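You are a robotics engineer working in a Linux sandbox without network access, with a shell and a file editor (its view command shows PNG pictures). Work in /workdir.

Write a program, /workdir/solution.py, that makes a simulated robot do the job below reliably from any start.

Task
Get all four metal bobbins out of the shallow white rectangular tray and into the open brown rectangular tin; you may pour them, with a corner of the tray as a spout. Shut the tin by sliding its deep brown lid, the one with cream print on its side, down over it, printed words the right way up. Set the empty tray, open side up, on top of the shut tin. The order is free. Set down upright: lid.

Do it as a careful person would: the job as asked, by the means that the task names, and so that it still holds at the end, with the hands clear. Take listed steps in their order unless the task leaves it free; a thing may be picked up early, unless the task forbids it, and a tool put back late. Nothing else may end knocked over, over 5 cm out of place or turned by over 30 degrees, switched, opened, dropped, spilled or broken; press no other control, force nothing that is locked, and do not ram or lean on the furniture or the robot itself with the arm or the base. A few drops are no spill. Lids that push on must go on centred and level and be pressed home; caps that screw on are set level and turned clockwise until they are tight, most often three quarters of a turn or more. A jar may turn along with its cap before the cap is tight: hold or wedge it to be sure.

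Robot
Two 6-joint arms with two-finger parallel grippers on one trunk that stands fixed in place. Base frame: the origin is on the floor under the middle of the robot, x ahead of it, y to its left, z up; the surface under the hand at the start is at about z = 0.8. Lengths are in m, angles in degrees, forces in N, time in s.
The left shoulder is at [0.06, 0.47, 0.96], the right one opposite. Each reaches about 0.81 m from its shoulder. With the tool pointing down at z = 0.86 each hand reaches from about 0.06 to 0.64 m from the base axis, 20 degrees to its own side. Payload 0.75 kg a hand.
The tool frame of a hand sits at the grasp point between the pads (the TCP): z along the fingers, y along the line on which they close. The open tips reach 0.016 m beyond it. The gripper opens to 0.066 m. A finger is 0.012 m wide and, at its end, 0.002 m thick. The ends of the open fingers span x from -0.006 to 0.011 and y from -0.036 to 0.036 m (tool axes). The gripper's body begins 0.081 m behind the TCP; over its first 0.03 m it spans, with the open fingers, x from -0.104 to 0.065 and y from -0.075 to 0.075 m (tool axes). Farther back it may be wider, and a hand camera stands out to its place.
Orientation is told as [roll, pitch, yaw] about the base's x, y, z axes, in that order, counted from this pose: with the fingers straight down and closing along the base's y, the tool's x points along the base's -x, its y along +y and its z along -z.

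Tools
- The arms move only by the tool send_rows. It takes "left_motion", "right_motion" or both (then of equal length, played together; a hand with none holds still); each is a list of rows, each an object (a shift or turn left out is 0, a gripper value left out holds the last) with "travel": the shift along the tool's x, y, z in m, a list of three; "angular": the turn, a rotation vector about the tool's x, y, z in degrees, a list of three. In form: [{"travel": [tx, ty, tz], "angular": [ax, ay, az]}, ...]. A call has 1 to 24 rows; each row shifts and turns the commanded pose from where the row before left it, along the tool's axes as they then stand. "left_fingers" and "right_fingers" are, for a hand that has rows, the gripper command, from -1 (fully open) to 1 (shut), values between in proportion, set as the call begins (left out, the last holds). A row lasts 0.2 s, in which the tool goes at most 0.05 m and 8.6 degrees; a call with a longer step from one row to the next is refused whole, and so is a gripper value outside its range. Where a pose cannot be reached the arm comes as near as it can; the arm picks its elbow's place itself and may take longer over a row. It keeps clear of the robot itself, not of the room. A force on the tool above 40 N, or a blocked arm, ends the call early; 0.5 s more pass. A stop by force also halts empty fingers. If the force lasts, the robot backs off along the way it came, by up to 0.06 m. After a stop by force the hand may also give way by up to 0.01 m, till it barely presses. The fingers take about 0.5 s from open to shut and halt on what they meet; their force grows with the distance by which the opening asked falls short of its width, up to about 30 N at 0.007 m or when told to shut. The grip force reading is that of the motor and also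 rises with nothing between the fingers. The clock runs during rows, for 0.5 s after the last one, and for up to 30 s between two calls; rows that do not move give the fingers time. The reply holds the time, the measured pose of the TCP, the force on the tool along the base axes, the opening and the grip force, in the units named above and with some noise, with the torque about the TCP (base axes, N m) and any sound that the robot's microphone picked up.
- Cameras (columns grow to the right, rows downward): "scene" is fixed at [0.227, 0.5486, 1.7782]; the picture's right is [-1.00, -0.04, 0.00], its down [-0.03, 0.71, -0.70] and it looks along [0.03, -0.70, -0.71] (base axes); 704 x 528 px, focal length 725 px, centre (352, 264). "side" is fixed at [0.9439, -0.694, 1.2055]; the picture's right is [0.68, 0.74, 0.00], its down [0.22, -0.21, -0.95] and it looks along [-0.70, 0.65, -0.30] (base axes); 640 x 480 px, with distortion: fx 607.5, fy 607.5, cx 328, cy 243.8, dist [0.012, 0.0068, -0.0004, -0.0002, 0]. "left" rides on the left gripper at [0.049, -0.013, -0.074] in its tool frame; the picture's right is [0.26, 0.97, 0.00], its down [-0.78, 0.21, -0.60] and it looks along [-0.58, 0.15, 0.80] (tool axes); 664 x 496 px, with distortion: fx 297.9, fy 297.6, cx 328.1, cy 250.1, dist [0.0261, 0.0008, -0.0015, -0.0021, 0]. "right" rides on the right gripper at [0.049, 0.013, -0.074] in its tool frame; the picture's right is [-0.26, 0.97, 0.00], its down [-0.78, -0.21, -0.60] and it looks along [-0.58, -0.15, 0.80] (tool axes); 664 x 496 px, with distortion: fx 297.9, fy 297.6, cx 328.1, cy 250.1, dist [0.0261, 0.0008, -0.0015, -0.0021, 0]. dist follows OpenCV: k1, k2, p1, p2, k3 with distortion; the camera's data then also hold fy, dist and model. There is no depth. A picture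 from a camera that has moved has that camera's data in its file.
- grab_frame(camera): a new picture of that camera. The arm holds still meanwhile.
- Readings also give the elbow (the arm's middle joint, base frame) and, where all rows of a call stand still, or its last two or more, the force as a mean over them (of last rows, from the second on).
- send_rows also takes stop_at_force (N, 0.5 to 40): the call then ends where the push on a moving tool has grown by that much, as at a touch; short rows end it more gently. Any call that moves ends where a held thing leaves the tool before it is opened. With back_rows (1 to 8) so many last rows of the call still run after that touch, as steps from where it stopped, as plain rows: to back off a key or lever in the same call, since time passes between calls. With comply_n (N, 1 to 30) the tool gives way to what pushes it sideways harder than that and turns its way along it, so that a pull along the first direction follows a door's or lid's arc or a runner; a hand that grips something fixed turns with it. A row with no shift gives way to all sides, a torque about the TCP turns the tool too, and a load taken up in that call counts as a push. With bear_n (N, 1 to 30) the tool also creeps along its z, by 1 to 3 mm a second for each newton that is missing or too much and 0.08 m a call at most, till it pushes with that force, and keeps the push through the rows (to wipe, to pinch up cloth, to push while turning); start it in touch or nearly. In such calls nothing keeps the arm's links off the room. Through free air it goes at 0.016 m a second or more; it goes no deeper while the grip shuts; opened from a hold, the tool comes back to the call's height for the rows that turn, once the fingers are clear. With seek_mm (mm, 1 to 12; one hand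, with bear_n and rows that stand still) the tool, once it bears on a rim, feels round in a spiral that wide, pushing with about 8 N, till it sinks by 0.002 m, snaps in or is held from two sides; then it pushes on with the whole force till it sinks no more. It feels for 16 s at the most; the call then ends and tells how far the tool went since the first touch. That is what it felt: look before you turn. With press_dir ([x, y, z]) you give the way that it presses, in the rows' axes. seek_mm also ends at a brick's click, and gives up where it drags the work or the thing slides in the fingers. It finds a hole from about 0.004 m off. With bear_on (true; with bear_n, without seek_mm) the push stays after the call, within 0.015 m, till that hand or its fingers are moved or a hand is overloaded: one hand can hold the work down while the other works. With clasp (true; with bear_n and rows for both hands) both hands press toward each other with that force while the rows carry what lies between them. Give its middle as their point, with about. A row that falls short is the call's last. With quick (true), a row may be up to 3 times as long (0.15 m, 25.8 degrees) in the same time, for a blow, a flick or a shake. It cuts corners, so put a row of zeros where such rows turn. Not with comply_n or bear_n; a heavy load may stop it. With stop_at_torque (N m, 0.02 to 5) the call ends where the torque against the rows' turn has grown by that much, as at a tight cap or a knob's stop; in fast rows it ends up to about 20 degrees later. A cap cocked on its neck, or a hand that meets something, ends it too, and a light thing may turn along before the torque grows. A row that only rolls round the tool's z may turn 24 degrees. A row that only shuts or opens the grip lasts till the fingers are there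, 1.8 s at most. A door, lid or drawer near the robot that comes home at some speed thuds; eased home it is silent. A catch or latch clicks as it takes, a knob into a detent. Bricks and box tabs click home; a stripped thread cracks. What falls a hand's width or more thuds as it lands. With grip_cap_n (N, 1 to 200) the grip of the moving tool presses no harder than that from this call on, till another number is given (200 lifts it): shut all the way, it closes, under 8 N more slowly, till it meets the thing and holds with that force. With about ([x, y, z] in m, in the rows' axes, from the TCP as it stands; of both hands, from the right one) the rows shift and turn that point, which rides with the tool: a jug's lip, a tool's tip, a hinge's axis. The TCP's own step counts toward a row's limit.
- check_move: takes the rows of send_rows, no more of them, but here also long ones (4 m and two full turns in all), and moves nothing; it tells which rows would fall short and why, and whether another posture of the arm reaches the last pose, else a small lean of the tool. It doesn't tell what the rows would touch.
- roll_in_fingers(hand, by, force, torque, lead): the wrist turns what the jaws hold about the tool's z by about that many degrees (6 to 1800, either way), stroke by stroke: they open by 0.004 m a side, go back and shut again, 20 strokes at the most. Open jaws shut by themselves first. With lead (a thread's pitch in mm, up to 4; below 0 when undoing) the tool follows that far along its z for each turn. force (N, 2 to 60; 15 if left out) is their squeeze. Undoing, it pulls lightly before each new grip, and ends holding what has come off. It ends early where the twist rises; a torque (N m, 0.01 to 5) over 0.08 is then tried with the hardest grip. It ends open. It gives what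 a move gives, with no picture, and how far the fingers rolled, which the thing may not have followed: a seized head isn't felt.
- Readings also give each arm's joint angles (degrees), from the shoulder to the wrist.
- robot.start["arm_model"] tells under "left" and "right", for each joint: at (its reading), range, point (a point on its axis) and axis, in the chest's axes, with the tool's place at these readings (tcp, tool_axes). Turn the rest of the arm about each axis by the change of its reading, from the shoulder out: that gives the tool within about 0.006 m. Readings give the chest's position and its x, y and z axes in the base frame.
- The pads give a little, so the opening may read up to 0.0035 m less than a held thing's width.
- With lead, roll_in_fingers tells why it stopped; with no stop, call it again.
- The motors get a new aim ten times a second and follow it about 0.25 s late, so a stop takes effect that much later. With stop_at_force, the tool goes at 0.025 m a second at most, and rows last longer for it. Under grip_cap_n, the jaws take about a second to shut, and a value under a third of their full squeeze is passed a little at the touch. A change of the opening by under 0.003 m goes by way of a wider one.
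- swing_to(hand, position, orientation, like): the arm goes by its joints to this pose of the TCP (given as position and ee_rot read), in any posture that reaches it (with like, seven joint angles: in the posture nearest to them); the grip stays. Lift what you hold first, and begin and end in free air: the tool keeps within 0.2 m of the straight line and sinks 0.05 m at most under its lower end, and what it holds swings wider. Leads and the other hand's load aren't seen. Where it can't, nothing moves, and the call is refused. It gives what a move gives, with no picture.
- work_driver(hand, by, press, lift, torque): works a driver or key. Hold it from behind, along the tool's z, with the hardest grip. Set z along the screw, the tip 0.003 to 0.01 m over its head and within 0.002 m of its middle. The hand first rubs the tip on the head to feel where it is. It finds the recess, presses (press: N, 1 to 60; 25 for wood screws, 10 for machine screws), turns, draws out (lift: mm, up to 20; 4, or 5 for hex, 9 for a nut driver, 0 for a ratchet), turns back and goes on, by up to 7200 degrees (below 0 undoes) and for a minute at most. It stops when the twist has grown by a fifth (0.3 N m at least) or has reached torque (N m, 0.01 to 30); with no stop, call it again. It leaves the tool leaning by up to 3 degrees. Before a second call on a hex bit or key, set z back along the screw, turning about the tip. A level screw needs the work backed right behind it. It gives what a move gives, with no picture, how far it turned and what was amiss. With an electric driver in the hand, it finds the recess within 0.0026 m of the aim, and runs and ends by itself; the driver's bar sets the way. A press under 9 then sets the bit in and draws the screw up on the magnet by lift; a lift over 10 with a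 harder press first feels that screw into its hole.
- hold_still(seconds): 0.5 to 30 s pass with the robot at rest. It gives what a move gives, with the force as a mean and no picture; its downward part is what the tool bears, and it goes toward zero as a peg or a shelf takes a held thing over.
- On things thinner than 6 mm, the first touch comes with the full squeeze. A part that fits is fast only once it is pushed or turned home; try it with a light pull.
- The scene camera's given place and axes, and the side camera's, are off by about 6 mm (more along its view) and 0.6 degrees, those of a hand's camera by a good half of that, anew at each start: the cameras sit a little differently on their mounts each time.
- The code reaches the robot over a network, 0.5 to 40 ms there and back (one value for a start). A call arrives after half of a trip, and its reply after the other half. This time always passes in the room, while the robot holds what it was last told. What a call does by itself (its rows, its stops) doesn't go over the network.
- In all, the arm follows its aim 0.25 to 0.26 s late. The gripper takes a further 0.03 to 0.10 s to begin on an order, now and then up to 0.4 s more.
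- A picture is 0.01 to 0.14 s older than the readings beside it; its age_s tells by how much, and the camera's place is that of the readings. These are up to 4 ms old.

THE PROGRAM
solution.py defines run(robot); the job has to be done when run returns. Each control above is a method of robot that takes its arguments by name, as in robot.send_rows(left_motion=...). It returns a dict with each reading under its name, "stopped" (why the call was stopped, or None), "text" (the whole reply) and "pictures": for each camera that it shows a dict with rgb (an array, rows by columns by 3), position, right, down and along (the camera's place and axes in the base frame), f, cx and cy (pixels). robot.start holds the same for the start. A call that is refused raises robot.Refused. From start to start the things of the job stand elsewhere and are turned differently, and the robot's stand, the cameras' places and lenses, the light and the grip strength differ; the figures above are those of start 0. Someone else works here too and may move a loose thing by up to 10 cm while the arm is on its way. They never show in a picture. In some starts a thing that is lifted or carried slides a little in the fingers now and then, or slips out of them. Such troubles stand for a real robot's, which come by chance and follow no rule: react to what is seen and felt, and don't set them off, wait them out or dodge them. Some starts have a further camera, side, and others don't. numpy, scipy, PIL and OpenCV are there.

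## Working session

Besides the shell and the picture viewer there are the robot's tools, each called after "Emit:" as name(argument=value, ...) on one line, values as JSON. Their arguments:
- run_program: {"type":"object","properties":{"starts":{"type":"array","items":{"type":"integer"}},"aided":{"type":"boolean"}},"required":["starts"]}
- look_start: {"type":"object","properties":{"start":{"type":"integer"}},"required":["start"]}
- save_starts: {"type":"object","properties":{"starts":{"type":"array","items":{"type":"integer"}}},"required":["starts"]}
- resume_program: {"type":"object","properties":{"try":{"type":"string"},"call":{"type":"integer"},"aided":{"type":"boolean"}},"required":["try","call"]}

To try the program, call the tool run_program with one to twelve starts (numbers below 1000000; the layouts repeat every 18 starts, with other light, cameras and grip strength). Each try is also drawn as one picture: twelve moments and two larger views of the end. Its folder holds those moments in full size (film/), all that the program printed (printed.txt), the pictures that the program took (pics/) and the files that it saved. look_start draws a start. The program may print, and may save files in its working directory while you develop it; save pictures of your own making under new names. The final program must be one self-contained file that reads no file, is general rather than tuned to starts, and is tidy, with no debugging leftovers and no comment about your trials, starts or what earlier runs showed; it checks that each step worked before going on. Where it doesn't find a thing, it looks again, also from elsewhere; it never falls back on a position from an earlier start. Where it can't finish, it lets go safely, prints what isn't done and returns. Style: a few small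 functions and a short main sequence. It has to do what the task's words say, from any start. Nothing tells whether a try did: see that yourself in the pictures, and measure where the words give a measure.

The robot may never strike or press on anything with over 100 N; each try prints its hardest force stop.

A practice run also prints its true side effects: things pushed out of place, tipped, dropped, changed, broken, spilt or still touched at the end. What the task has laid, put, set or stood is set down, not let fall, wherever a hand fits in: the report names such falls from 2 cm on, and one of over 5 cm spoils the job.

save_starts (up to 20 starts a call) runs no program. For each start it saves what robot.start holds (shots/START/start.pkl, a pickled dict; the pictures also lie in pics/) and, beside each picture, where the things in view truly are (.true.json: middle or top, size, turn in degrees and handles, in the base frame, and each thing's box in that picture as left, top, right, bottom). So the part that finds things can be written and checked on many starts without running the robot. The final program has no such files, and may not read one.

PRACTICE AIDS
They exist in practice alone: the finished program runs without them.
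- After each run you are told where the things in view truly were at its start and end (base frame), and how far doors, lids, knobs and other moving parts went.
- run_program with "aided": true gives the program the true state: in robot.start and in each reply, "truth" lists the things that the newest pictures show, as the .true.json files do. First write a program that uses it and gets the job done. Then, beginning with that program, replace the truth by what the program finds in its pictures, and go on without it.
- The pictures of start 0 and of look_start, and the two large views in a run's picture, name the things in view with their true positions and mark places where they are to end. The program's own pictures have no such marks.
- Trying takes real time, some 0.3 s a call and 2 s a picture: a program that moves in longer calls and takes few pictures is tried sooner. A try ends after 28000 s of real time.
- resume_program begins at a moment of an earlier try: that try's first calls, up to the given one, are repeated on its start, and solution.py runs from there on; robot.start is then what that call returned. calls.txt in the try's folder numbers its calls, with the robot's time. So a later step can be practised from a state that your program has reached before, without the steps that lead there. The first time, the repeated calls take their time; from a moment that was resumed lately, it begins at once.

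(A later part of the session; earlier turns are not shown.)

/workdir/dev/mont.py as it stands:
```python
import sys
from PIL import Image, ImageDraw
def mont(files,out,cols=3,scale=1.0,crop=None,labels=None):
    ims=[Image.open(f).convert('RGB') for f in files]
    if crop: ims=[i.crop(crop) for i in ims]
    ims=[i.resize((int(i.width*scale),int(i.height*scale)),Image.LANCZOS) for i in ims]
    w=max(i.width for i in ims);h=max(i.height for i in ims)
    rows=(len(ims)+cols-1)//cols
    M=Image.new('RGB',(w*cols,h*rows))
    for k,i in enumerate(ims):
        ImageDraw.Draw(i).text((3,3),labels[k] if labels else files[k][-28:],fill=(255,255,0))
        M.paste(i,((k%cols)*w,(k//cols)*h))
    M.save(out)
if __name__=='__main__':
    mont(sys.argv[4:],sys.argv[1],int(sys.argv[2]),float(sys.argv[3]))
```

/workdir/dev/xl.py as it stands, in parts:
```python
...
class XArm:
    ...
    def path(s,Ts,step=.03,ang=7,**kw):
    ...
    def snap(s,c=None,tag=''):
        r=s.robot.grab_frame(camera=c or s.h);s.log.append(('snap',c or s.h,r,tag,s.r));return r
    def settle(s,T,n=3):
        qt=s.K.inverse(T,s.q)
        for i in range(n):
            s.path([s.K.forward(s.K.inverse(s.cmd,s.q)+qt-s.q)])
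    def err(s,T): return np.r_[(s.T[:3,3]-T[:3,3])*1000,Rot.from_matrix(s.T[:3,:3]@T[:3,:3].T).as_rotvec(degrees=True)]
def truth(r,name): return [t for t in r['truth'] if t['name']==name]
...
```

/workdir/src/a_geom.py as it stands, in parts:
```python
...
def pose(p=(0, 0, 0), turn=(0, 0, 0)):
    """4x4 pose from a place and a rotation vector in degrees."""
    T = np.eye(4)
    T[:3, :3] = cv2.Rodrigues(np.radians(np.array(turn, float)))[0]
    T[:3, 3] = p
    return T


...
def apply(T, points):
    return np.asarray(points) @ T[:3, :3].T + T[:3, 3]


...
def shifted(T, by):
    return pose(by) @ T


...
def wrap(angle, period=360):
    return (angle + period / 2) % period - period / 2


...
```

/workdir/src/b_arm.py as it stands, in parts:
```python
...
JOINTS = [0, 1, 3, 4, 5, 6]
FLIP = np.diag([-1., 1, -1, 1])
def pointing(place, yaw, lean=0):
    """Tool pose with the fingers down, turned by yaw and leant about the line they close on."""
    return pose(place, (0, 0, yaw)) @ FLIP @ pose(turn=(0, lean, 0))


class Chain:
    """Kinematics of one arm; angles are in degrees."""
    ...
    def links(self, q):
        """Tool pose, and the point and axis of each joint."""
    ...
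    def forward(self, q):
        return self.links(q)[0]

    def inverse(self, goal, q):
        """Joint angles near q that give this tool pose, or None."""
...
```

```bash
cd /workdir && python3 dev/mont.py /tmp/m.png 3 0.75 runs/004_start12/pics/{070_right,074_right,078_right,084_left,085_side,086_scene}.png; python3 - <<'E'
import pickle,sys,numpy as np
np.set_printoptions(precision=2,suppress=True,linewidth=200)
s,L=pickle.load(open('runs/004_start12/log.pkl','rb'))
G=[e for e in L if e[0]=='go' and e[1]=='right']
for e in G[1:47:1]:
    print(np.array(e[3]['right_joint angles'])[[0,1,3,4,5,6]],((np.array(e[3]['right_position'])-e[2][:3,3])*1000).round(1),e[3]['right_ee_rot'])
E
```

```text
[ 51.4  32.9  62.5  -0.1  84.5 -81.2] [ 1.1 -2.1  2.1] [0.0, 0.0, 132.6]
[ 51.5  33.2  62.2  -0.1  84.6 -81.2] [ 1.2 -1.7  2.9] [0.0, 0.0, 132.7]
[ 51.5  33.5  62.    0.1  84.9 -81.2] [ 1.2 -2.3  2.3] [0.4, -0.1, 132.7]
[ 51.6  34.1  61.3   0.3  85.4 -81.2] [ 1.6 -1.8  1.7] [0.8, -0.2, 132.7]
[ 51.7  34.1  61.2   0.3  85.4 -81. ] [ 1.  -2.2  2.6] [0.8, -0.2, 132.7]
[ 51.8  34.8  60.6   0.5  85.7 -81. ] [ 1.4 -1.6  1.3] [1.2, -0.3, 132.7]
[ 51.9  34.8  60.6   0.5  85.7 -80.9] [ 1.4 -1.8  2.4] [1.2, -0.3, 132.7]
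[ 51.9  35.2  60.4   0.6  85.9 -80.9] [ 1.4 -2.2  1.1] [1.6, -0.4, 132.7]
[ 51.9  35.6  59.8   1.2  86.3 -80.6] [ 0.8 -1.   1.8] [1.9, -1.0, 132.3]
[ 51.9  35.7  59.8   1.3  86.2 -80.6] [ 1.5 -1.4  2.4] [1.8, -1.1, 132.3]
[ 51.9  36.   59.4   1.3  86.5 -80.6] [ 1.2 -0.1  0.5] [2.0, -1.0, 132.3]
[ 51.9  36.   59.4   1.3  86.5 -80.6] [ 0.5  0.9 -0.8] [2.0, -1.0, 132.3]
[ 52.   36.   59.6   0.9  86.2 -80.6] [ 1.   1.1 -3.1] [1.9, -0.7, 132.4]
[ 51.9  36.   59.6   0.9  86.2 -80.6] [ 0.3  1.9 -4.3] [1.9, -0.6, 132.4]
[ 51.9  36.   60.5   0.9  85.6 -80.6] [-0.4  1.7 -9.8] [2.1, -0.6, 132.3]
[ 51.9  35.9  61.1   0.8  85.2 -81. ] [ -1.4   1.1 -14. ] [2.3, -0.4, 132.7]
[ 51.7  35.9  61.2   0.7  85.2 -81. ] [ -0.9   1.3 -15.1] [2.3, -0.4, 132.6]
[ 51.7  35.5  61.5   0.5  85.  -81. ] [ -0.8   1.5 -14.3] [2.0, -0.2, 132.6]
[ 51.7  35.2  61.9   0.2  84.6 -81.4] [ -0.9   1.6 -14.6] [1.7, 0.0, 133.0]
[ 51.7  34.9  62.2   0.   84.3 -81.4] [ -0.8   1.5 -15. ] [1.4, 0.2, 133.0]
[ 51.6  34.6  62.6  -0.2  84.1 -81.4] [ -1.3   1.6 -15.2] [1.3, 0.3, 133.0]
[ 51.6  34.4  62.7  -0.2  84.1 -81.4] [ -1.1   2.  -15.1] [1.1, 0.3, 133.0]
[ 51.4  34.1  62.8  -0.2  84.1 -81.6] [ -1.3   1.9 -14.5] [1.0, 0.3, 133.0]
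[ 51.4  33.6  63.4  -0.4  83.7 -82.1] [ -1.6   1.6 -14.1] [0.7, 0.4, 133.5]
[ 51.3  33.3  63.7  -0.5  83.5 -82.1] [ -1.4   1.5 -14.2] [0.4, 0.5, 133.5]
[ 51.3  33.3  63.7  -0.6  83.5 -82.2] [ -1.6   2.1 -15.1] [0.4, 0.6, 133.5]
[ 51.2  32.9  63.9  -0.7  83.4 -82.2] [ -1.    2.3 -14. ] [0.1, 0.7, 133.4]
[ 51.2  32.5  64.4  -1.4  83.1 -82.2] [ -0.2   1.  -13.7] [-0.2, 1.3, 133.5]
[ 51.2  32.3  64.6  -1.3  83.  -82.2] [ -0.3  -0.3 -12.2] [-0.3, 1.2, 133.5]
[ 51.2  32.3  64.6  -1.   83.1 -82.2] [ -0.6  -0.8 -10.9] [-0.1, 1.0, 133.5]
[ 51.2  32.3  64.5  -1.   83.2 -82.2] [-0.2 -1.7 -9.3] [-0.1, 0.9, 133.5]
[ 51.2  32.3  64.5  -1.   83.2 -82.2] [ 0.4 -2.6 -7.9] [-0.2, 0.9, 133.5]
[ 51.2  32.3  63.5  -0.6  83.9 -82.2] [ 0.7 -1.4 -1.7] [-0.4, 0.5, 133.4]
[ 51.2  32.3  63.4  -0.5  84.  -81.9] [ 0.8 -2.2 -0.3] [-0.4, 0.4, 133.2]
[ 51.4  32.4  63.1  -0.5  84.1 -81.6] [ 0.8 -1.9  2.1] [-0.5, 0.4, 133.0]
[ 51.4  32.7  62.8  -0.3  84.4 -81.6] [ 0.7 -2.   1.6] [-0.1, 0.2, 133.0]
[ 51.4  33.   62.5  -0.3  84.5 -81.6] [ 1.5 -2.1  2.1] [-0.1, 0.2, 133.1]
[ 51.5  33.3  62.2  -0.1  84.8 -81.6] [ 0.9 -2.2  1.8] [0.3, 0.1, 133.1]
[ 51.6  33.6  62.    0.1  85.  -81.2] [ 0.5 -2.5  1.7] [0.6, 0.0, 132.8]
[ 51.6  33.7  61.9   0.1  85.1 -81.1] [ 1.  -3.3  2.6] [0.6, -0.1, 132.7]
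[ 51.7  34.3  61.2   0.3  85.6 -81.1] [ 1.2 -2.9  2. ] [1.0, -0.2, 132.7]
[ 51.8  34.3  61.1   0.3  85.6 -81. ] [ 1.  -3.2  3. ] [1.1, -0.2, 132.7]
[ 51.8  34.8  60.7   0.9  85.7 -80.9] [ 0.4 -1.6  1.6] [1.4, -0.7, 132.6]
[ 51.8  35.   60.5   0.9  85.8 -80.9] [ 1.4 -2.2  2.3] [1.5, -0.8, 132.6]
[ 51.9  35.4  60.1   1.1  86.2 -80.9] [ 1.1 -2.3  2. ] [1.8, -0.9, 132.6]
[ 52.   35.7  59.7   1.1  86.3 -80.7] [ 1.2 -1.1  2.5] [1.8, -0.9, 132.6]
```

View /tmp/m.png

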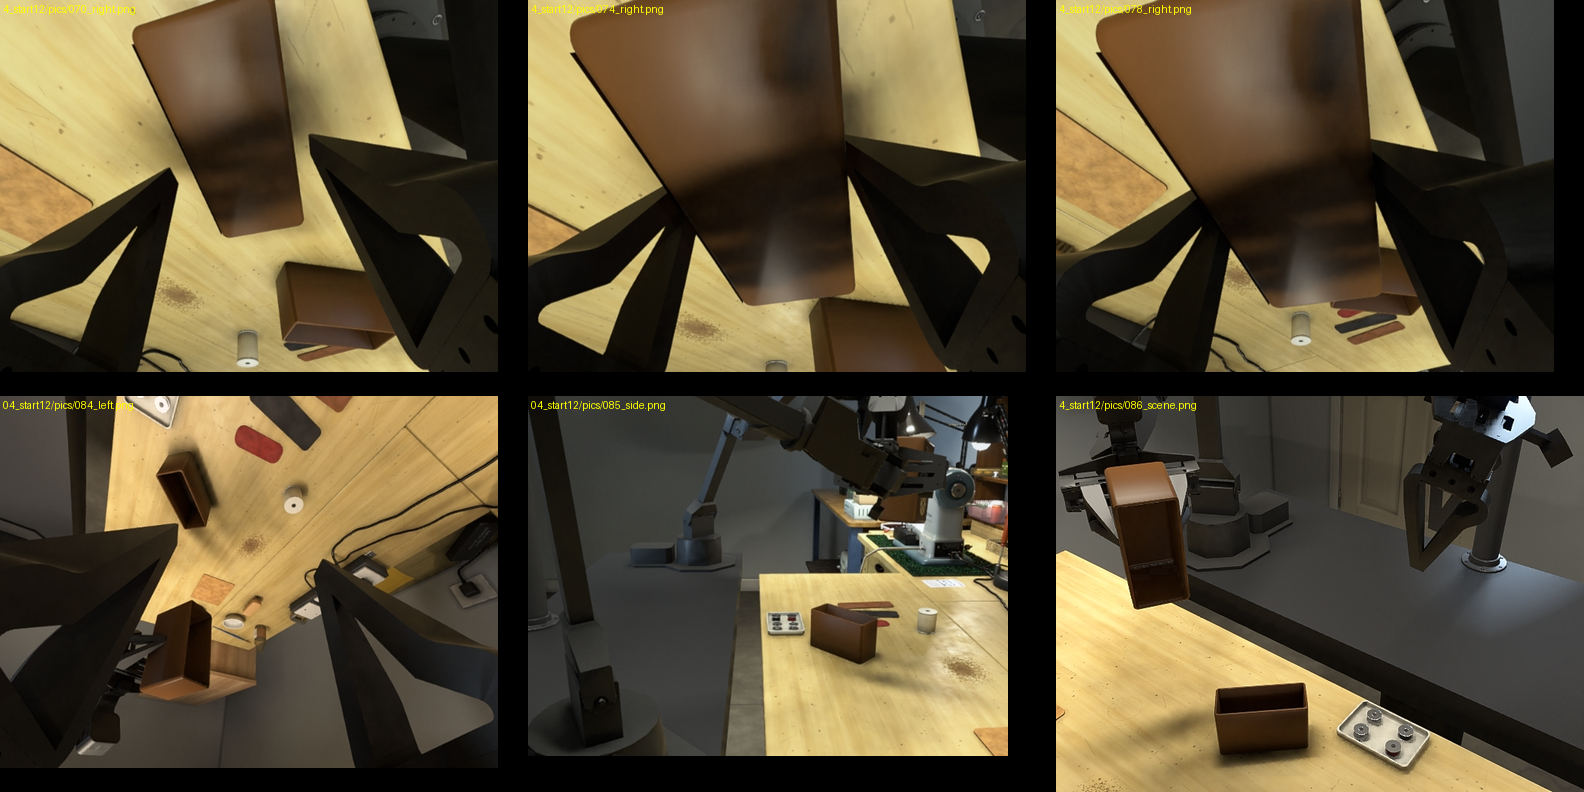

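```bash
cd /workdir && python3 - <<'E'
from PIL import Image
import numpy as np
a=Image.open('runs/004_start12/pics/086_scene.png').convert('RGB')
def g(im,gam=.55): return Image.fromarray((255*(np.asarray(im)/255)**gam).astype(np.uint8))
A=g(a.crop((55,120,195,295)).resize((140*5,175*5),Image.BICUBIC))
B=g(a.crop((200,370,350,490)).resize((150*5,120*5),Image.BICUBIC))
M=Image.new('RGB',(1450,875));M.paste(A,(0,0));M.paste(B,(700,0));M.save('/tmp/m.png')
E
```

```text
(no output)
```

View /tmp/m.png

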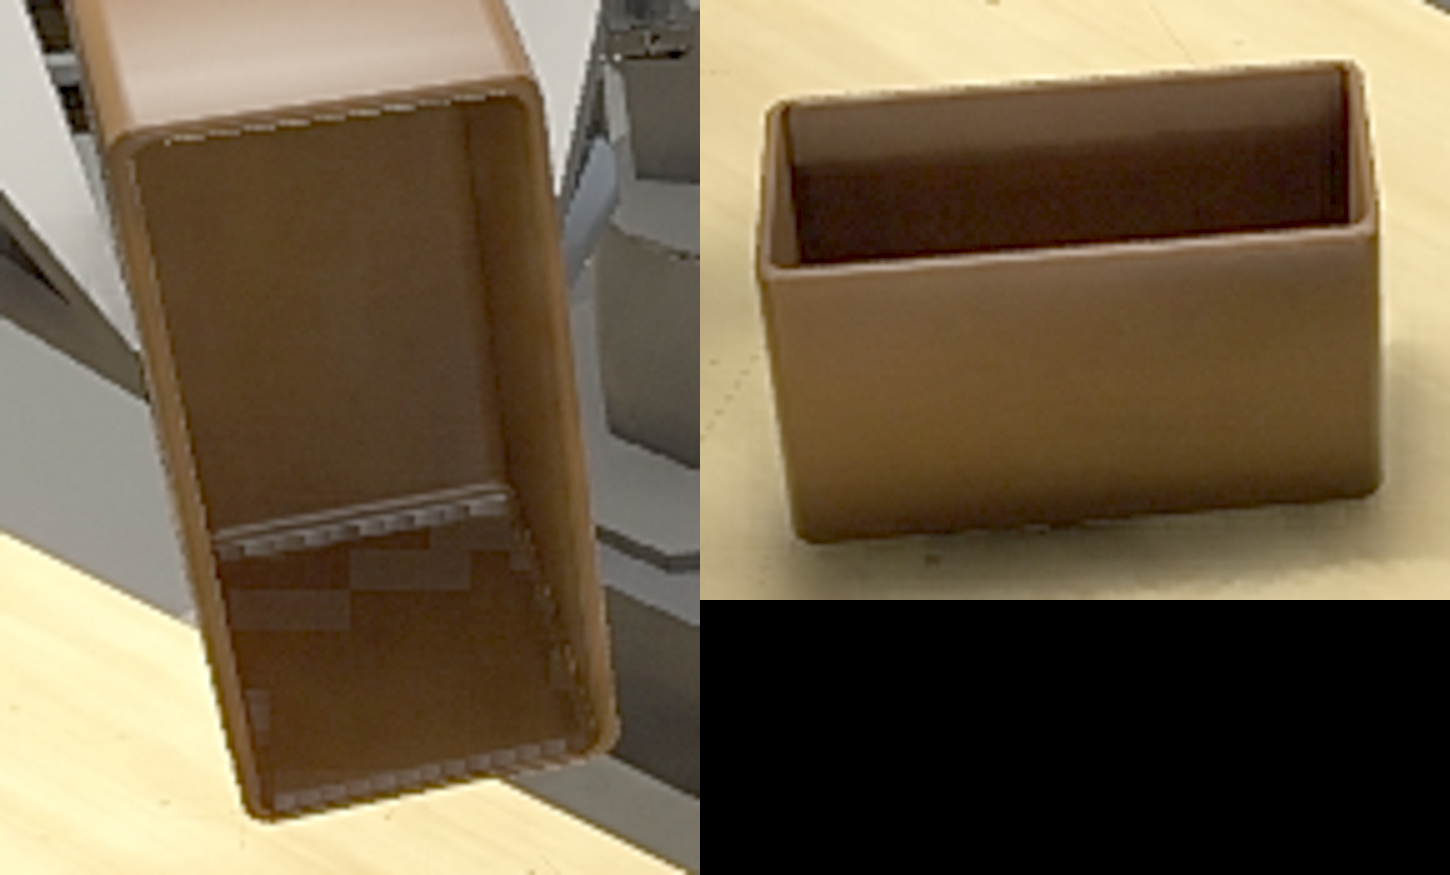

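```bash
cd /workdir && sed -n 70,80p runs/004_start12/calls.txt | cut -c1-150; python3 - <<'E'
import pickle,sys,numpy as np
s,L=pickle.load(open('runs/004_start12/log.pkl','rb'))
for e in L:
    if e[0]=='go' and e[1]=='right' and e[3]['right_width']<.06: print(e[3]['right_position'],e[3]['right_ee_rot'],e[3]['right_joint angles'])
E
cat > dev/e4.py <<'E'
def run(robot):
    log=[];L=XArm(robot,'left',log);R=XArm(robot,'right',log)
    off=np.array([-0.44,-0.23,0.32,1.03,-0.25,-1.74])
    def read(T): return R.K.forward(R.K.inverse(T,R.q)-off)
    R.path([pointing((.35,-.2,.98),100)]);R.snap('scene')
    def tt(n): return truth(R.r,n)[0]
    def show(tag):
        a,b=tt('accessory tin lid'),tt('accessory tin');d=apply(pose(turn=(0,0,-b['yaw'])),np.array(a['centre'])-b['centre'])*1000
        print(tag,'rel',d.round(1),'dyaw',wrap(a['yaw']-b['yaw'],180),'tilt',a['tilt'],b['tilt'],'tin',b['centre'],b['yaw'],'F',R.r['right_ft_force'],'cmd-read',-R.err(R.cmd)[:3].round(1))
        return d,wrap(a['yaw']-b['yaw'],180)
    R.path([R.cmd])
    for dx,dy,da in((0,0,0),(0,2,0),(0,-3,0),(3,0,0),(0,4.5,0),(-4.5,0,0),(0,0,3),(3,3,0),(0,-6,0)):
        b=tt('accessory tin');print('=== trial',dx,dy,da)
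        G=read(pointing(apply(pose(b['centre'],(0,0,b['yaw'])),(dx/1e3,dy/1e3,0))*[1,1,0]+[0,0,.856+.075+.03],b['yaw']+da))
        R.path([shifted(G,(0,0,.02)),G]);R.settle(G,1)
        for k in range(3):
            d,a=show('hover')
            R.path([shifted(R.cmd,apply(pose(turn=(0,0,b['yaw'])),[(dx-d[0])/1e3,(dy-d[1])/1e3,-.008]))])
        for k in range(6):
            show('down');R.path([shifted(R.cmd,(0,0,-.005))],step=.003)
        show('end');R.snap('side');R.snap('scene')
        R.path([shifted(R.cmd,(0,0,.07))],step=.01);show('up')
    pickle.dump((robot.start,log),open('log.pkl','wb'))
E
cat src/a_geom.py src/b_arm.py dev/xl.py dev/e4.py > solution.py
```

```text
70 75.6 s send_rows
71 75.7 s grab_frame
72 75.7 s grab_frame
73 75.8 s grab_frame
74 79.2 s send_rows
75 82.1 s send_rows
[0.3339, -0.3174, 0.855] [-0.4, 0.7, 68.3] [29.6, 5.7, 0.0, 125.6, -1.0, 49.0, -38.0]
[0.3276, -0.3223, 0.9509] [1.0, 2.4, 68.3] [29.4, -4.4, 0.0, 116.5, -0.8, 70.4, -38.6]
[0.4427, -0.1496, 1.1195] [0.2, -79.8, 59.6] [27.9, -3.4, 0.0, 114.6, 104.7, 32.5, -113.6]
[0.4188, -0.2012, 1.0511] [0.2, -0.4, 59.9] [36.7, 17.7, 0.0, 67.8, 0.3, 94.2, -23.2]
```

Emit:
resume_program(try="runs/004_start12", call=75, aided=true)

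```text
start 12: the program ran to its end; ended at 192 s after 129 calls; force stops 0; side effects: spares tin lid is still touched; picture: runs/005_start12/film.png
truly, at the start (base frame, m): full bobbin middle [0.263, 0.085, 0.809], turned -90.0 degrees; accessory tin middle [0.379, -0.069, 0.837], turned 133.0 degrees; empty bobbin middle [0.263, 0.035, 0.809], turned -90.0 degrees; empty bobbin middle [0.297, 0.035, 0.809], turned -90.0 degrees; full bobbin middle [0.297, 0.085, 0.809], turned -90.0 degrees; accessory tin lid middle [0.333, -0.317, 0.837], turned 69.0 degrees; bobbin tray middle [0.28, 0.06, 0.806], turned -90.0 degrees; leather tab middle [0.46, 0.065, 0.801], turned -83.0 degrees; leather strap middle [0.475, 0.125, 0.801], turned -95.0 degrees; leather strap middle [0.48, 0.185, 0.801], turned -86.0 degrees; heavy thread spool middle [0.57, 0.025, 0.822], turned -90.0 degrees
truly, at the end (base frame, m): full bobbin middle [0.263, 0.085, 0.809], turned -90.0 degrees; accessory tin middle [0.367, -0.084, 0.837], turned 132.0 degrees; empty bobbin middle [0.263, 0.035, 0.809], turned -90.0 degrees; empty bobbin middle [0.297, 0.035, 0.809], turned -90.0 degrees; full bobbin middle [0.297, 0.085, 0.809], turned -90.0 degrees; accessory tin lid middle [0.37, -0.081, 0.953], turned 132.0 degrees; bobbin tray middle [0.28, 0.06, 0.806], turned -90.0 degrees; leather tab middle [0.46, 0.065, 0.801], turned -83.0 degrees; heavy thread spool middle [0.57, 0.025, 0.822], turned -90.0 degrees; leather strap middle [0.475, 0.125, 0.801], turned -95.0 degrees; leather strap middle [0.48, 0.185, 0.801], turned -86.0 degrees; leather panel middle [0.57, -0.4, 0.801], turned -87.0 degrees
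13.4, 4.1] cmd-read [-4.8  2.7  8.8]
hover rel [ 3.4  3.7 95. ] dyaw -1.0 tilt 1 0 tin [0.37, -0.079, 0.837] 133.0 F [8.5, 10.6, 5.7] cmd-read [-4.6  2.5  6.1]
down rel [ 3.4  3.7 89. ] dyaw -1.0 tilt 0 0 tin [0.37, -0.079, 0.837] 133.0 F [6.2, 9.1, 4.5] cmd-read [-3.4  2.4  3.7]
down rel [ 3.5  2.2 87. ] dyaw -1.0 tilt 0 0 tin [0.37, -0.079, 0.837] 133.0 F [5.6, 6.9, 5.3] cmd-read [-4.1  1.8  0.7]
down rel [ 3.5  2.2 85. ] dyaw -1.0 tilt 0 0 tin [0.37, -0.079, 0.837] 133.0 F [4.2, 4.5, 4.7] cmd-read [-4.2  1.5 -2. ]
down rel [ 4.2  1.6 80. ] dyaw -1.0 tilt 0 0 tin [0.37, -0.079, 0.837] 133.0 F [3.2, 3.4, 5.8] cmd-read [-4.1  1.5 -1.4]
down rel [ 3.5  2.2 75. ] dyaw -1.0 tilt 0 0 tin [0.37, -0.079, 0.837] 133.0 F [4.6, 5.7, 9.7] cmd-read [-3.9  1.5 -1.8]
down rel [ 2.7  2.9 75. ] dyaw -1.0 tilt 1 0 tin [0.37, -0.078, 0.837] 133.0 F [8.6, 10.2, 16.6] cmd-read [-4.1  1.3 -6.7]
end rel [ 5.6  1.6 65. ] dyaw -1.0 tilt 8 1 tin [0.371, -0.079, 0.839] 133.0 F [3.9, 5.9, 8.2] cmd-read [-4.6 -0.2 -4.1]
up rel [  5.7  -1.1 110. ] dyaw 0.0 tilt 9 0 tin [0.367, -0.084, 0.837] 132.0 F [-2.6, -2.5, -10.1] cmd-read [-2.2  2.8 22.9]
=== trial 0 -6 0
hover rel [ -0.4  -6.4 107. ] dyaw 0.0 tilt 8 0 tin [0.367, -0.084, 0.837] 132.0 F [11.0, 14.4, 3.3] cmd-read [-4.8 -0.2  9.8]
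hover rel [-1.1 -5.7 99. ] dyaw 0.0 tilt 8 0 tin [0.367, -0.084, 0.837] 132.0 F [11.8, 14.1, 4.3] cmd-read [-4.6  1.2 10.3]
hover rel [-1.1 -5.7 94. ] dyaw 0.0 tilt 8 0 tin [0.367, -0.084, 0.837] 132.0 F [10.0, 11.6, 3.7] cmd-read [-5.1  1.9  7.6]
down rel [ 0.3 -5.6 90. ] dyaw 0.0 tilt 8 0 tin [0.367, -0.084, 0.837] 132.0 F [8.4, 9.1, 4.5] cmd-read [-5.1  2.   3.7]
down rel [ 0.3 -5.6 85. ] dyaw 0.0 tilt 8 0 tin [0.367, -0.084, 0.837] 132.0 F [6.4, 8.1, 4.2] cmd-read [-5.   1.8  3. ]
down rel [ 1.  -6.3 83. ] dyaw 0.0 tilt 8 0 tin [0.367, -0.084, 0.837] 132.0 F [5.1, 5.1, 6.0] cmd-read [-5.2  1.4  0.3]
down rel [ 1.  -6.3 80. ] dyaw 0.0 tilt 5 0 tin [0.367, -0.084, 0.837] 132.0 F [6.3, 6.9, 8.0] cmd-read [-5.4  1.4 -1.4]
down rel [ 0.4 -7.1 77. ] dyaw 0.0 tilt 2 0 tin [0.367, -0.084, 0.837] 132.0 F [5.5, 5.2, 8.4] cmd-read [-5.4  1.3 -3.5]
down rel [ 0.4 -7.1 75. ] dyaw 0.0 tilt 0 0 tin [0.367, -0.084, 0.837] 132.0 F [7.8, 8.0, 14.7] cmd-read [-5.6  1.4 -6. ]
end rel [ 0.4 -8.5 74. ] dyaw 0.0 tilt 1 0 tin [0.367, -0.084, 0.837] 132.0 F [8.2, 9.9, 18.6] cmd-read [-6.3  0.8 -9.2]
up rel [  0.2  -4.2 116. ] dyaw 0.0 tilt 4 0 tin [0.367, -0.084, 0.837] 132.0 F [-5.9, -7.3, -9.3] cmd-read [-3.7  2.8 19. ]
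```

```bash
cd /workdir && head -84 runs/005_start12/printed.txt | grep -v hover | sed 's/tin \[0.3/[/; s/cmd-read//' | cut -c1-150
```

```text
=== trial 0 0 0
down rel [ 0.7 -0.7 85. ] dyaw 0.0 tilt 0 0 [79, -0.069, 0.837] 133.0 F [4.7, 5.7, 6.0]  [-3.6 -0.9 -3.6]
down rel [ 0.7 -0.7 81. ] dyaw 0.0 tilt 0 0 [79, -0.069, 0.837] 133.0 F [4.1, 5.4, 6.8]  [-3.5 -1.  -4.5]
down rel [ 0.7 -0.7 76. ] dyaw 0.0 tilt 0 0 [79, -0.069, 0.837] 133.0 F [4.0, 4.0, 5.1]  [-3.5 -1.  -4.2]
down rel [ 1.5 -1.4 75. ] dyaw 0.0 tilt 0 0 [79, -0.069, 0.837] 133.0 F [5.4, 6.2, 14.0]  [-4.1 -1.5 -8.3]
down rel [ 0.8 -2.1 75. ] dyaw 0.0 tilt 0 0 [79, -0.069, 0.837] 133.0 F [7.7, 10.6, 17.6]  [ -4.5  -1.9 -12.8]
down rel [ 0.8 -2.1 75. ] dyaw 0.0 tilt 0 0 [79, -0.069, 0.837] 133.0 F [8.4, 9.3, 23.3]  [ -4.6  -2.  -17.2]
end rel [ 1.5 -2.8 75. ] dyaw 0.0 tilt 1 0 [79, -0.069, 0.837] 133.0 F [6.5, 8.6, 24.9]  [ -5.1  -3.1 -21.3]
up rel [ -0.7  -0.7 110. ] dyaw -1.0 tilt 4 0 [76, -0.071, 0.837] 134.0 F [-8.7, -11.7, -8.7]  [-1.5  1.3 13.3]
=== trial 0 2 0
down rel [-0.7  2.1 86. ] dyaw 0.0 tilt 2 0 [76, -0.071, 0.837] 134.0 F [13.4, 17.2, 3.5]  [-2.5 -1.3 10.3]
down rel [-0.   1.4 82. ] dyaw 0.0 tilt 2 0 [76, -0.071, 0.837] 134.0 F [11.4, 15.8, 3.0]  [-2.6 -1.3  9. ]
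down rel [-0.   1.4 79. ] dyaw 0.0 tilt 2 0 [76, -0.071, 0.837] 134.0 F [9.7, 13.0, 3.8]  [-2.7 -1.4  7.2]
down rel [-0.   1.4 76. ] dyaw 0.0 tilt 1 0 [76, -0.071, 0.837] 134.0 F [11.7, 14.3, 3.6]  [-2.7 -1.5  6.2]
down rel [ 0.7  0.7 74. ] dyaw 0.0 tilt 0 1 [77, -0.071, 0.838] 134.0 F [13.0, 17.4, 8.5]  [-3.5 -2.   2. ]
down rel [-0.   1.4 73. ] dyaw 0.0 tilt 1 2 [77, -0.07, 0.838] 134.0 F [12.6, 15.9, 11.4]  [-3.9 -2.3 -1.9]
end rel [-0.   1.4 71. ] dyaw 0.0 tilt 3 4 [77, -0.07, 0.839] 134.0 F [7.9, 10.9, 9.0]  [-3.4 -1.9 -3.8]
up rel [ -0.8   3.5 119. ] dyaw 0.0 tilt 1 0 [75, -0.072, 0.837] 134.0 F [-3.2, -5.0, -10.1]  [-1.   0.5 20.5]
=== trial 0 -3 0
down rel [ 0.  -2.8 87. ] dyaw 0.0 tilt 1 0 [75, -0.072, 0.837] 134.0 F [4.2, 4.4, 6.8]  [-3.4  0.1 -3.8]
down rel [ 0.8 -3.5 82. ] dyaw 0.0 tilt 1 0 [75, -0.072, 0.837] 134.0 F [5.0, 4.9, 5.9]  [-3.8 -0.7 -3.7]
down rel [ 0.8 -3.5 77. ] dyaw 0.0 tilt 1 0 [75, -0.072, 0.837] 134.0 F [3.9, 4.2, 7.3]  [-3.2 -0.9 -3.6]
down rel [ 1.5 -4.2 75. ] dyaw 0.0 tilt 1 0 [75, -0.072, 0.837] 134.0 F [6.8, 7.4, 12.9]  [-3.8 -1.4 -6.7]
down rel [ 0.8 -4.9 75. ] dyaw 0.0 tilt 0 0 [75, -0.072, 0.837] 134.0 F [10.8, 12.9, 18.3]  [ -4.4  -1.9 -10.5]
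down rel [ 0.8 -4.9 75. ] dyaw 0.0 tilt 0 0 [75, -0.072, 0.837] 134.0 F [8.8, 10.6, 21.3]  [ -4.6  -2.1 -15.3]
end rel [ 2.2 -4.9 75. ] dyaw 0.0 tilt 1 0 [76, -0.072, 0.837] 134.0 F [8.3, 10.8, 23.9]  [ -4.9  -2.6 -19.6]
up rel [  0.   0. 110.] dyaw 0.0 tilt 4 0 [75, -0.072, 0.837] 134.0 F [-7.6, -9.5, -9.3]  [-1.1  1.5 14.8]
=== trial 3 0 0
down rel [ 3.5  0.8 88. ] dyaw 0.0 tilt 2 0 [75, -0.072, 0.837] 134.0 F [11.8, 15.6, 2.3]  [-3.2  1.   9.5]
down rel [ 3.5  0.8 84. ] dyaw 0.0 tilt 2 0 [75, -0.072, 0.837] 134.0 F [11.9, 12.9, 4.0]  [-3.3  0.6  8.8]
down rel [ 3.5 -0.6 82. ] dyaw 0.0 tilt 1 0 [75, -0.072, 0.837] 134.0 F [8.0, 10.5, 3.6]  [-3.7  0.   5.9]
down rel [ 3.5 -0.6 79. ] dyaw 0.0 tilt 1 0 [75, -0.072, 0.837] 134.0 F [8.7, 10.3, 4.3]  [-3.9 -0.4  3.6]
down rel [ 3.5 -0.6 76. ] dyaw 0.0 tilt 1 0 [75, -0.072, 0.837] 134.0 F [6.0, 7.9, 3.5]  [-3.7 -0.3  1.6]
down rel [ 4.3 -1.3 72. ] dyaw 0.0 tilt 2 0 [75, -0.072, 0.838] 134.0 F [5.7, 8.5, 7.2]  [-3.7 -1.3 -0.4]
end rel [ 6.4 -0.5 69. ] dyaw 0.0 tilt 5 0 [76, -0.072, 0.837] 133.0 F [6.6, 8.5, 7.9]  [-2.8 -1.7 -2. ]
up rel [  6.4  -0.6 116. ] dyaw 0.0 tilt 6 0 [74, -0.074, 0.837] 134.0 F [-4.0, -3.7, -9.5]  [-1.3 -0.1 21.1]
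=== trial 0 4.5 0
down rel [-0.1  4.2 95. ] dyaw -1.0 tilt 6 0 [74, -0.074, 0.837] 134.0 F [10.6, 13.5, 3.1]  [-2.9 -0.5  9.3]
down rel [-0.1  4.2 92. ] dyaw -1.0 tilt 6 0 [74, -0.074, 0.837] 134.0 F [8.8, 12.5, 3.9]  [-3.2 -0.4  7.4]
down rel [-0.1  4.2 88. ] dyaw -1.0 tilt 5 0 [74, -0.074, 0.837] 134.0 F [8.9, 10.8, 3.8]  [-3.1 -0.5  5.9]
down rel [-0.   2.8 88. ] dyaw -1.0 tilt 5 0 [74, -0.074, 0.837] 134.0 F [5.8, 7.9, 4.6]  [-3.6 -1.5  1.5]
down rel [-0.   2.8 83. ] dyaw -1.0 tilt 5 0 [74, -0.074, 0.837] 134.0 F [5.9, 9.3, 5.0]  [-3.4 -0.9  1.5]
down rel [-0.   2.8 80. ] dyaw -1.0 tilt 5 0 [74, -0.074, 0.837] 134.0 F [7.0, 7.9, 6.6]  [-3.9 -1.1 -1.1]
end rel [-1.5  2.8 75. ] dyaw 0.0 tilt 1 0 [73, -0.074, 0.838] 134.0 F [5.7, 8.2, 6.7]  [-3.9  0.  -1.6]
up rel [ -2.2   4.9 123. ] dyaw 0.0 tilt 2 0 [73, -0.074, 0.837] 134.0 F [-3.6, -4.9, -9.1]  [-2.7  1.4 21.2]
=== trial -4.5 0 0
down rel [-4.2 -0.1 90. ] dyaw 0.0 tilt 2 0 [73, -0.074, 0.837] 134.0 F [3.6, 4.4, 5.9]  [-4.4 -0.4 -2.4]
down rel [-3.5  0.6 86. ] dyaw 0.0 tilt 2 0 [73, -0.074, 0.837] 134.0 F [3.6, 4.1, 7.0]  [-3.6  0.1 -3. ]
down rel [-4.2 -0.1 80. ] dyaw 0.0 tilt 2 0 [73, -0.074, 0.837] 134.0 F [4.2, 4.2, 6.3]  [-3.6 -0.  -2.4]
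down rel [-2.8 -0.  75. ] dyaw 0.0 tilt 1 0 [74, -0.074, 0.838] 134.0 F [3.6, 5.5, 7.4]  [-4.6 -1.  -3.6]
down rel [-3.5 -0.8 72. ] dyaw 0.0 tilt 2 0 [73, -0.074, 0.838] 134.0 F [5.1, 5.6, 8.6]  [-4.6 -0.8 -5.3]
down rel [-4.2 -0.1 68. ] dyaw 0.0 tilt 6 0 [73, -0.074, 0.838] 134.0 F [2.5, 2.0, 6.7]  [-4.2 -0.2 -5.6]
end rel [-3.5  0.6 61. ] dyaw 0.0 tilt 6 0 [74, -0.074, 0.837] 134.0 F [4.4, 4.3, 5.1]  [-3.6 -0.2 -2.8]
up rel [ -3.5  -0.8 105. ] dyaw 0.0 tilt 6 0 [7, -0.078, 0.837] 133.0 F [-1.2, -0.9, -10.4]  [-1.5  2.2 23.3]
=== trial 0 0 3
down rel [ 1.5 -1.4 96. ] dyaw 3.0 tilt 6 0 [7, -0.078, 0.837] 133.0 F [9.4, 12.7, 3.3]  [-3.7  0.5  9.3]
down rel [ 1.4  0.  90. ] dyaw 3.0 tilt 6 0 [7, -0.078, 0.837] 133.0 F [10.9, 14.1, 3.8]  [-3.1  1.1  9.9]
down rel [ 1.4  0.  87. ] dyaw 3.0 tilt 6 0 [7, -0.078, 0.837] 133.0 F [8.9, 12.0, 3.4]  [-3.1  1.2  8.1]
down rel [ 1.4  0.  84. ] dyaw 4.0 tilt 6 0 [7, -0.078, 0.837] 133.0 F [8.5, 10.6, 3.9]  [-3.   1.3  6.6]
down rel [ 2.1 -0.6 80. ] dyaw 3.0 tilt 6 0 [7, -0.079, 0.838] 133.0 F [9.1, 12.9, 6.8]  [-3.   0.8  3.9]
down rel [ 2.9 -1.3 79. ] dyaw 3.0 tilt 3 0 [7, -0.079, 0.837] 133.0 F [7.7, 9.6, 6.3]  [-3.5  0.5  1.5]
end rel [ 3.6 -2.  76. ] dyaw 3.0 tilt 2 0 [7, -0.079, 0.837] 133.0 F [8.8, 10.9, 10.9]  [-3.  -0.1 -0.4]
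up rel [  2.8   1.5 122. ] dyaw 3.0 tilt 1 0 [7, -0.079, 0.837] 133.0 F [-2.5, -3.4, -10.0]  [-1.8  1.5 23.5]
```

```bash
cd /workdir && cat > dev/lag.py <<'E'
import pickle,sys,numpy as np
exec(open('src/a_geom.py').read()+open('src/b_arm.py').read())
np.set_printoptions(precision=2,suppress=True,linewidth=200)
for run in sys.argv[1:]:
    s,L=pickle.load(open(run+'/log.pkl','rb'));K=Chain(s,'right')
    prev=None;D=[]
    for e in L:
        if e[0]!='go' or e[1]!='right':continue
        r=e[3];T=pose(r['right_position']);T[:3,:3]=Rot.from_euler('xyz',r['right_ee_rot'],degrees=True).as_matrix()@FLIP[:3,:3]
        q=K.inverse(T,np.array(r['right_joint angles'])[JOINTS]);qc=K.inverse(e[2],q)
        if q is None or qc is None: continue
        _,P,A=K.links(q);w=P[4]
        lev=np.array([np.hypot(*(w-P[j])[:2]) for j in(1,2)])
        if prev is not None and abs(qc-q).max()<4: D.append(np.r_[q-prev,qc-q,lev])
        prev=q
    D=np.array(D);print(run,len(D))
    for j in range(6):
        for sg in(1,-1):
            m=D[:,j]*sg>2
            if m.sum()<3: continue
            y=D[m,6+j];o=f'j{j} {sg:+d} n={m.sum()} mean {y.mean():.2f} sd {y.std():.2f}'
            if j in(1,2):
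                l=D[m,12+j-1];c=np.polyfit(l,y,1);o+=f' lever {l.min():.2f}-{l.max():.2f} fit {c} res {np.std(y-np.polyval(c,l)):.2f}'
            print(o)
E
python3 dev/lag.py runs/003_start4 runs/003_start12
```

```text
Traceback (most recent call last):
  File "/workdir/dev/lag.py", line 10, in <module>
    q=K.inverse(T,np.array(r['right_joint angles'])[JOINTS]);qc=K.inverse(e[2],q)
                                                                ~~~~~~~~~^^^^^^^^
  File "<string>", line 102, in inverse
  File "<string>", line 88, in links
TypeError: unsupported operand type(s) for -: 'NoneType' and 'float'
```

```bash
cd /workdir && sed -i 's/;qc=K.inverse(e\[2\],q)/;qc=None if q is None else K.inverse(e[2],q)/' dev/lag.py && python3 dev/lag.py runs/003_start4 runs/003_start12
```

```text
runs/003_start4 35
j0 +1 n=5 mean 0.19 sd 0.02
j0 -1 n=5 mean -0.06 sd 0.05
j1 +1 n=7 mean 0.29 sd 0.16 lever 0.42-0.51 fit [0.26 0.16] res 0.16
j1 -1 n=5 mean -1.66 sd 0.21 lever 0.40-0.49 fit [-6.3   1.16] res 0.09
j2 +1 n=6 mean 0.44 sd 0.31 lever 0.29-0.30 fit [18.52 -5.05] res 0.30
j2 -1 n=8 mean 0.25 sd 0.25 lever 0.30-0.30 fit [129.15 -38.37] res 0.24
j3 +1 n=6 mean -0.05 sd 0.08
j3 -1 n=7 mean -0.13 sd 0.08
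j4 +1 n=6 mean -0.18 sd 0.16
j4 -1 n=6 mean -0.25 sd 0.26
j5 +1 n=4 mean 0.30 sd 0.13
j5 -1 n=9 mean -0.12 sd 0.18
runs/003_start12 116
j0 +1 n=12 mean 0.09 sd 0.10
j0 -1 n=9 mean -0.21 sd 0.11
j1 +1 n=14 mean 0.23 sd 0.71 lever 0.36-0.54 fit [-7.28  3.58] res 0.55
j1 -1 n=8 mean -1.05 sd 0.20 lever 0.31-0.54 fit [ 0.22 -1.13] res 0.20
j2 +1 n=13 mean 0.36 sd 0.42 lever 0.29-0.30 fit [-39.94  12.24] res 0.40
j2 -1 n=18 mean -0.20 sd 0.78 lever 0.30-0.30 fit [-278.64   83.29] res 0.77
j3 +1 n=10 mean -0.06 sd 0.15
j3 -1 n=11 mean -0.22 sd 0.15
j4 +1 n=14 mean 0.02 sd 0.50
j4 -1 n=12 mean -0.28 sd 0.23
j5 +1 n=9 mean 0.23 sd 0.14
j5 -1 n=13 mean -0.36 sd 0.17
```

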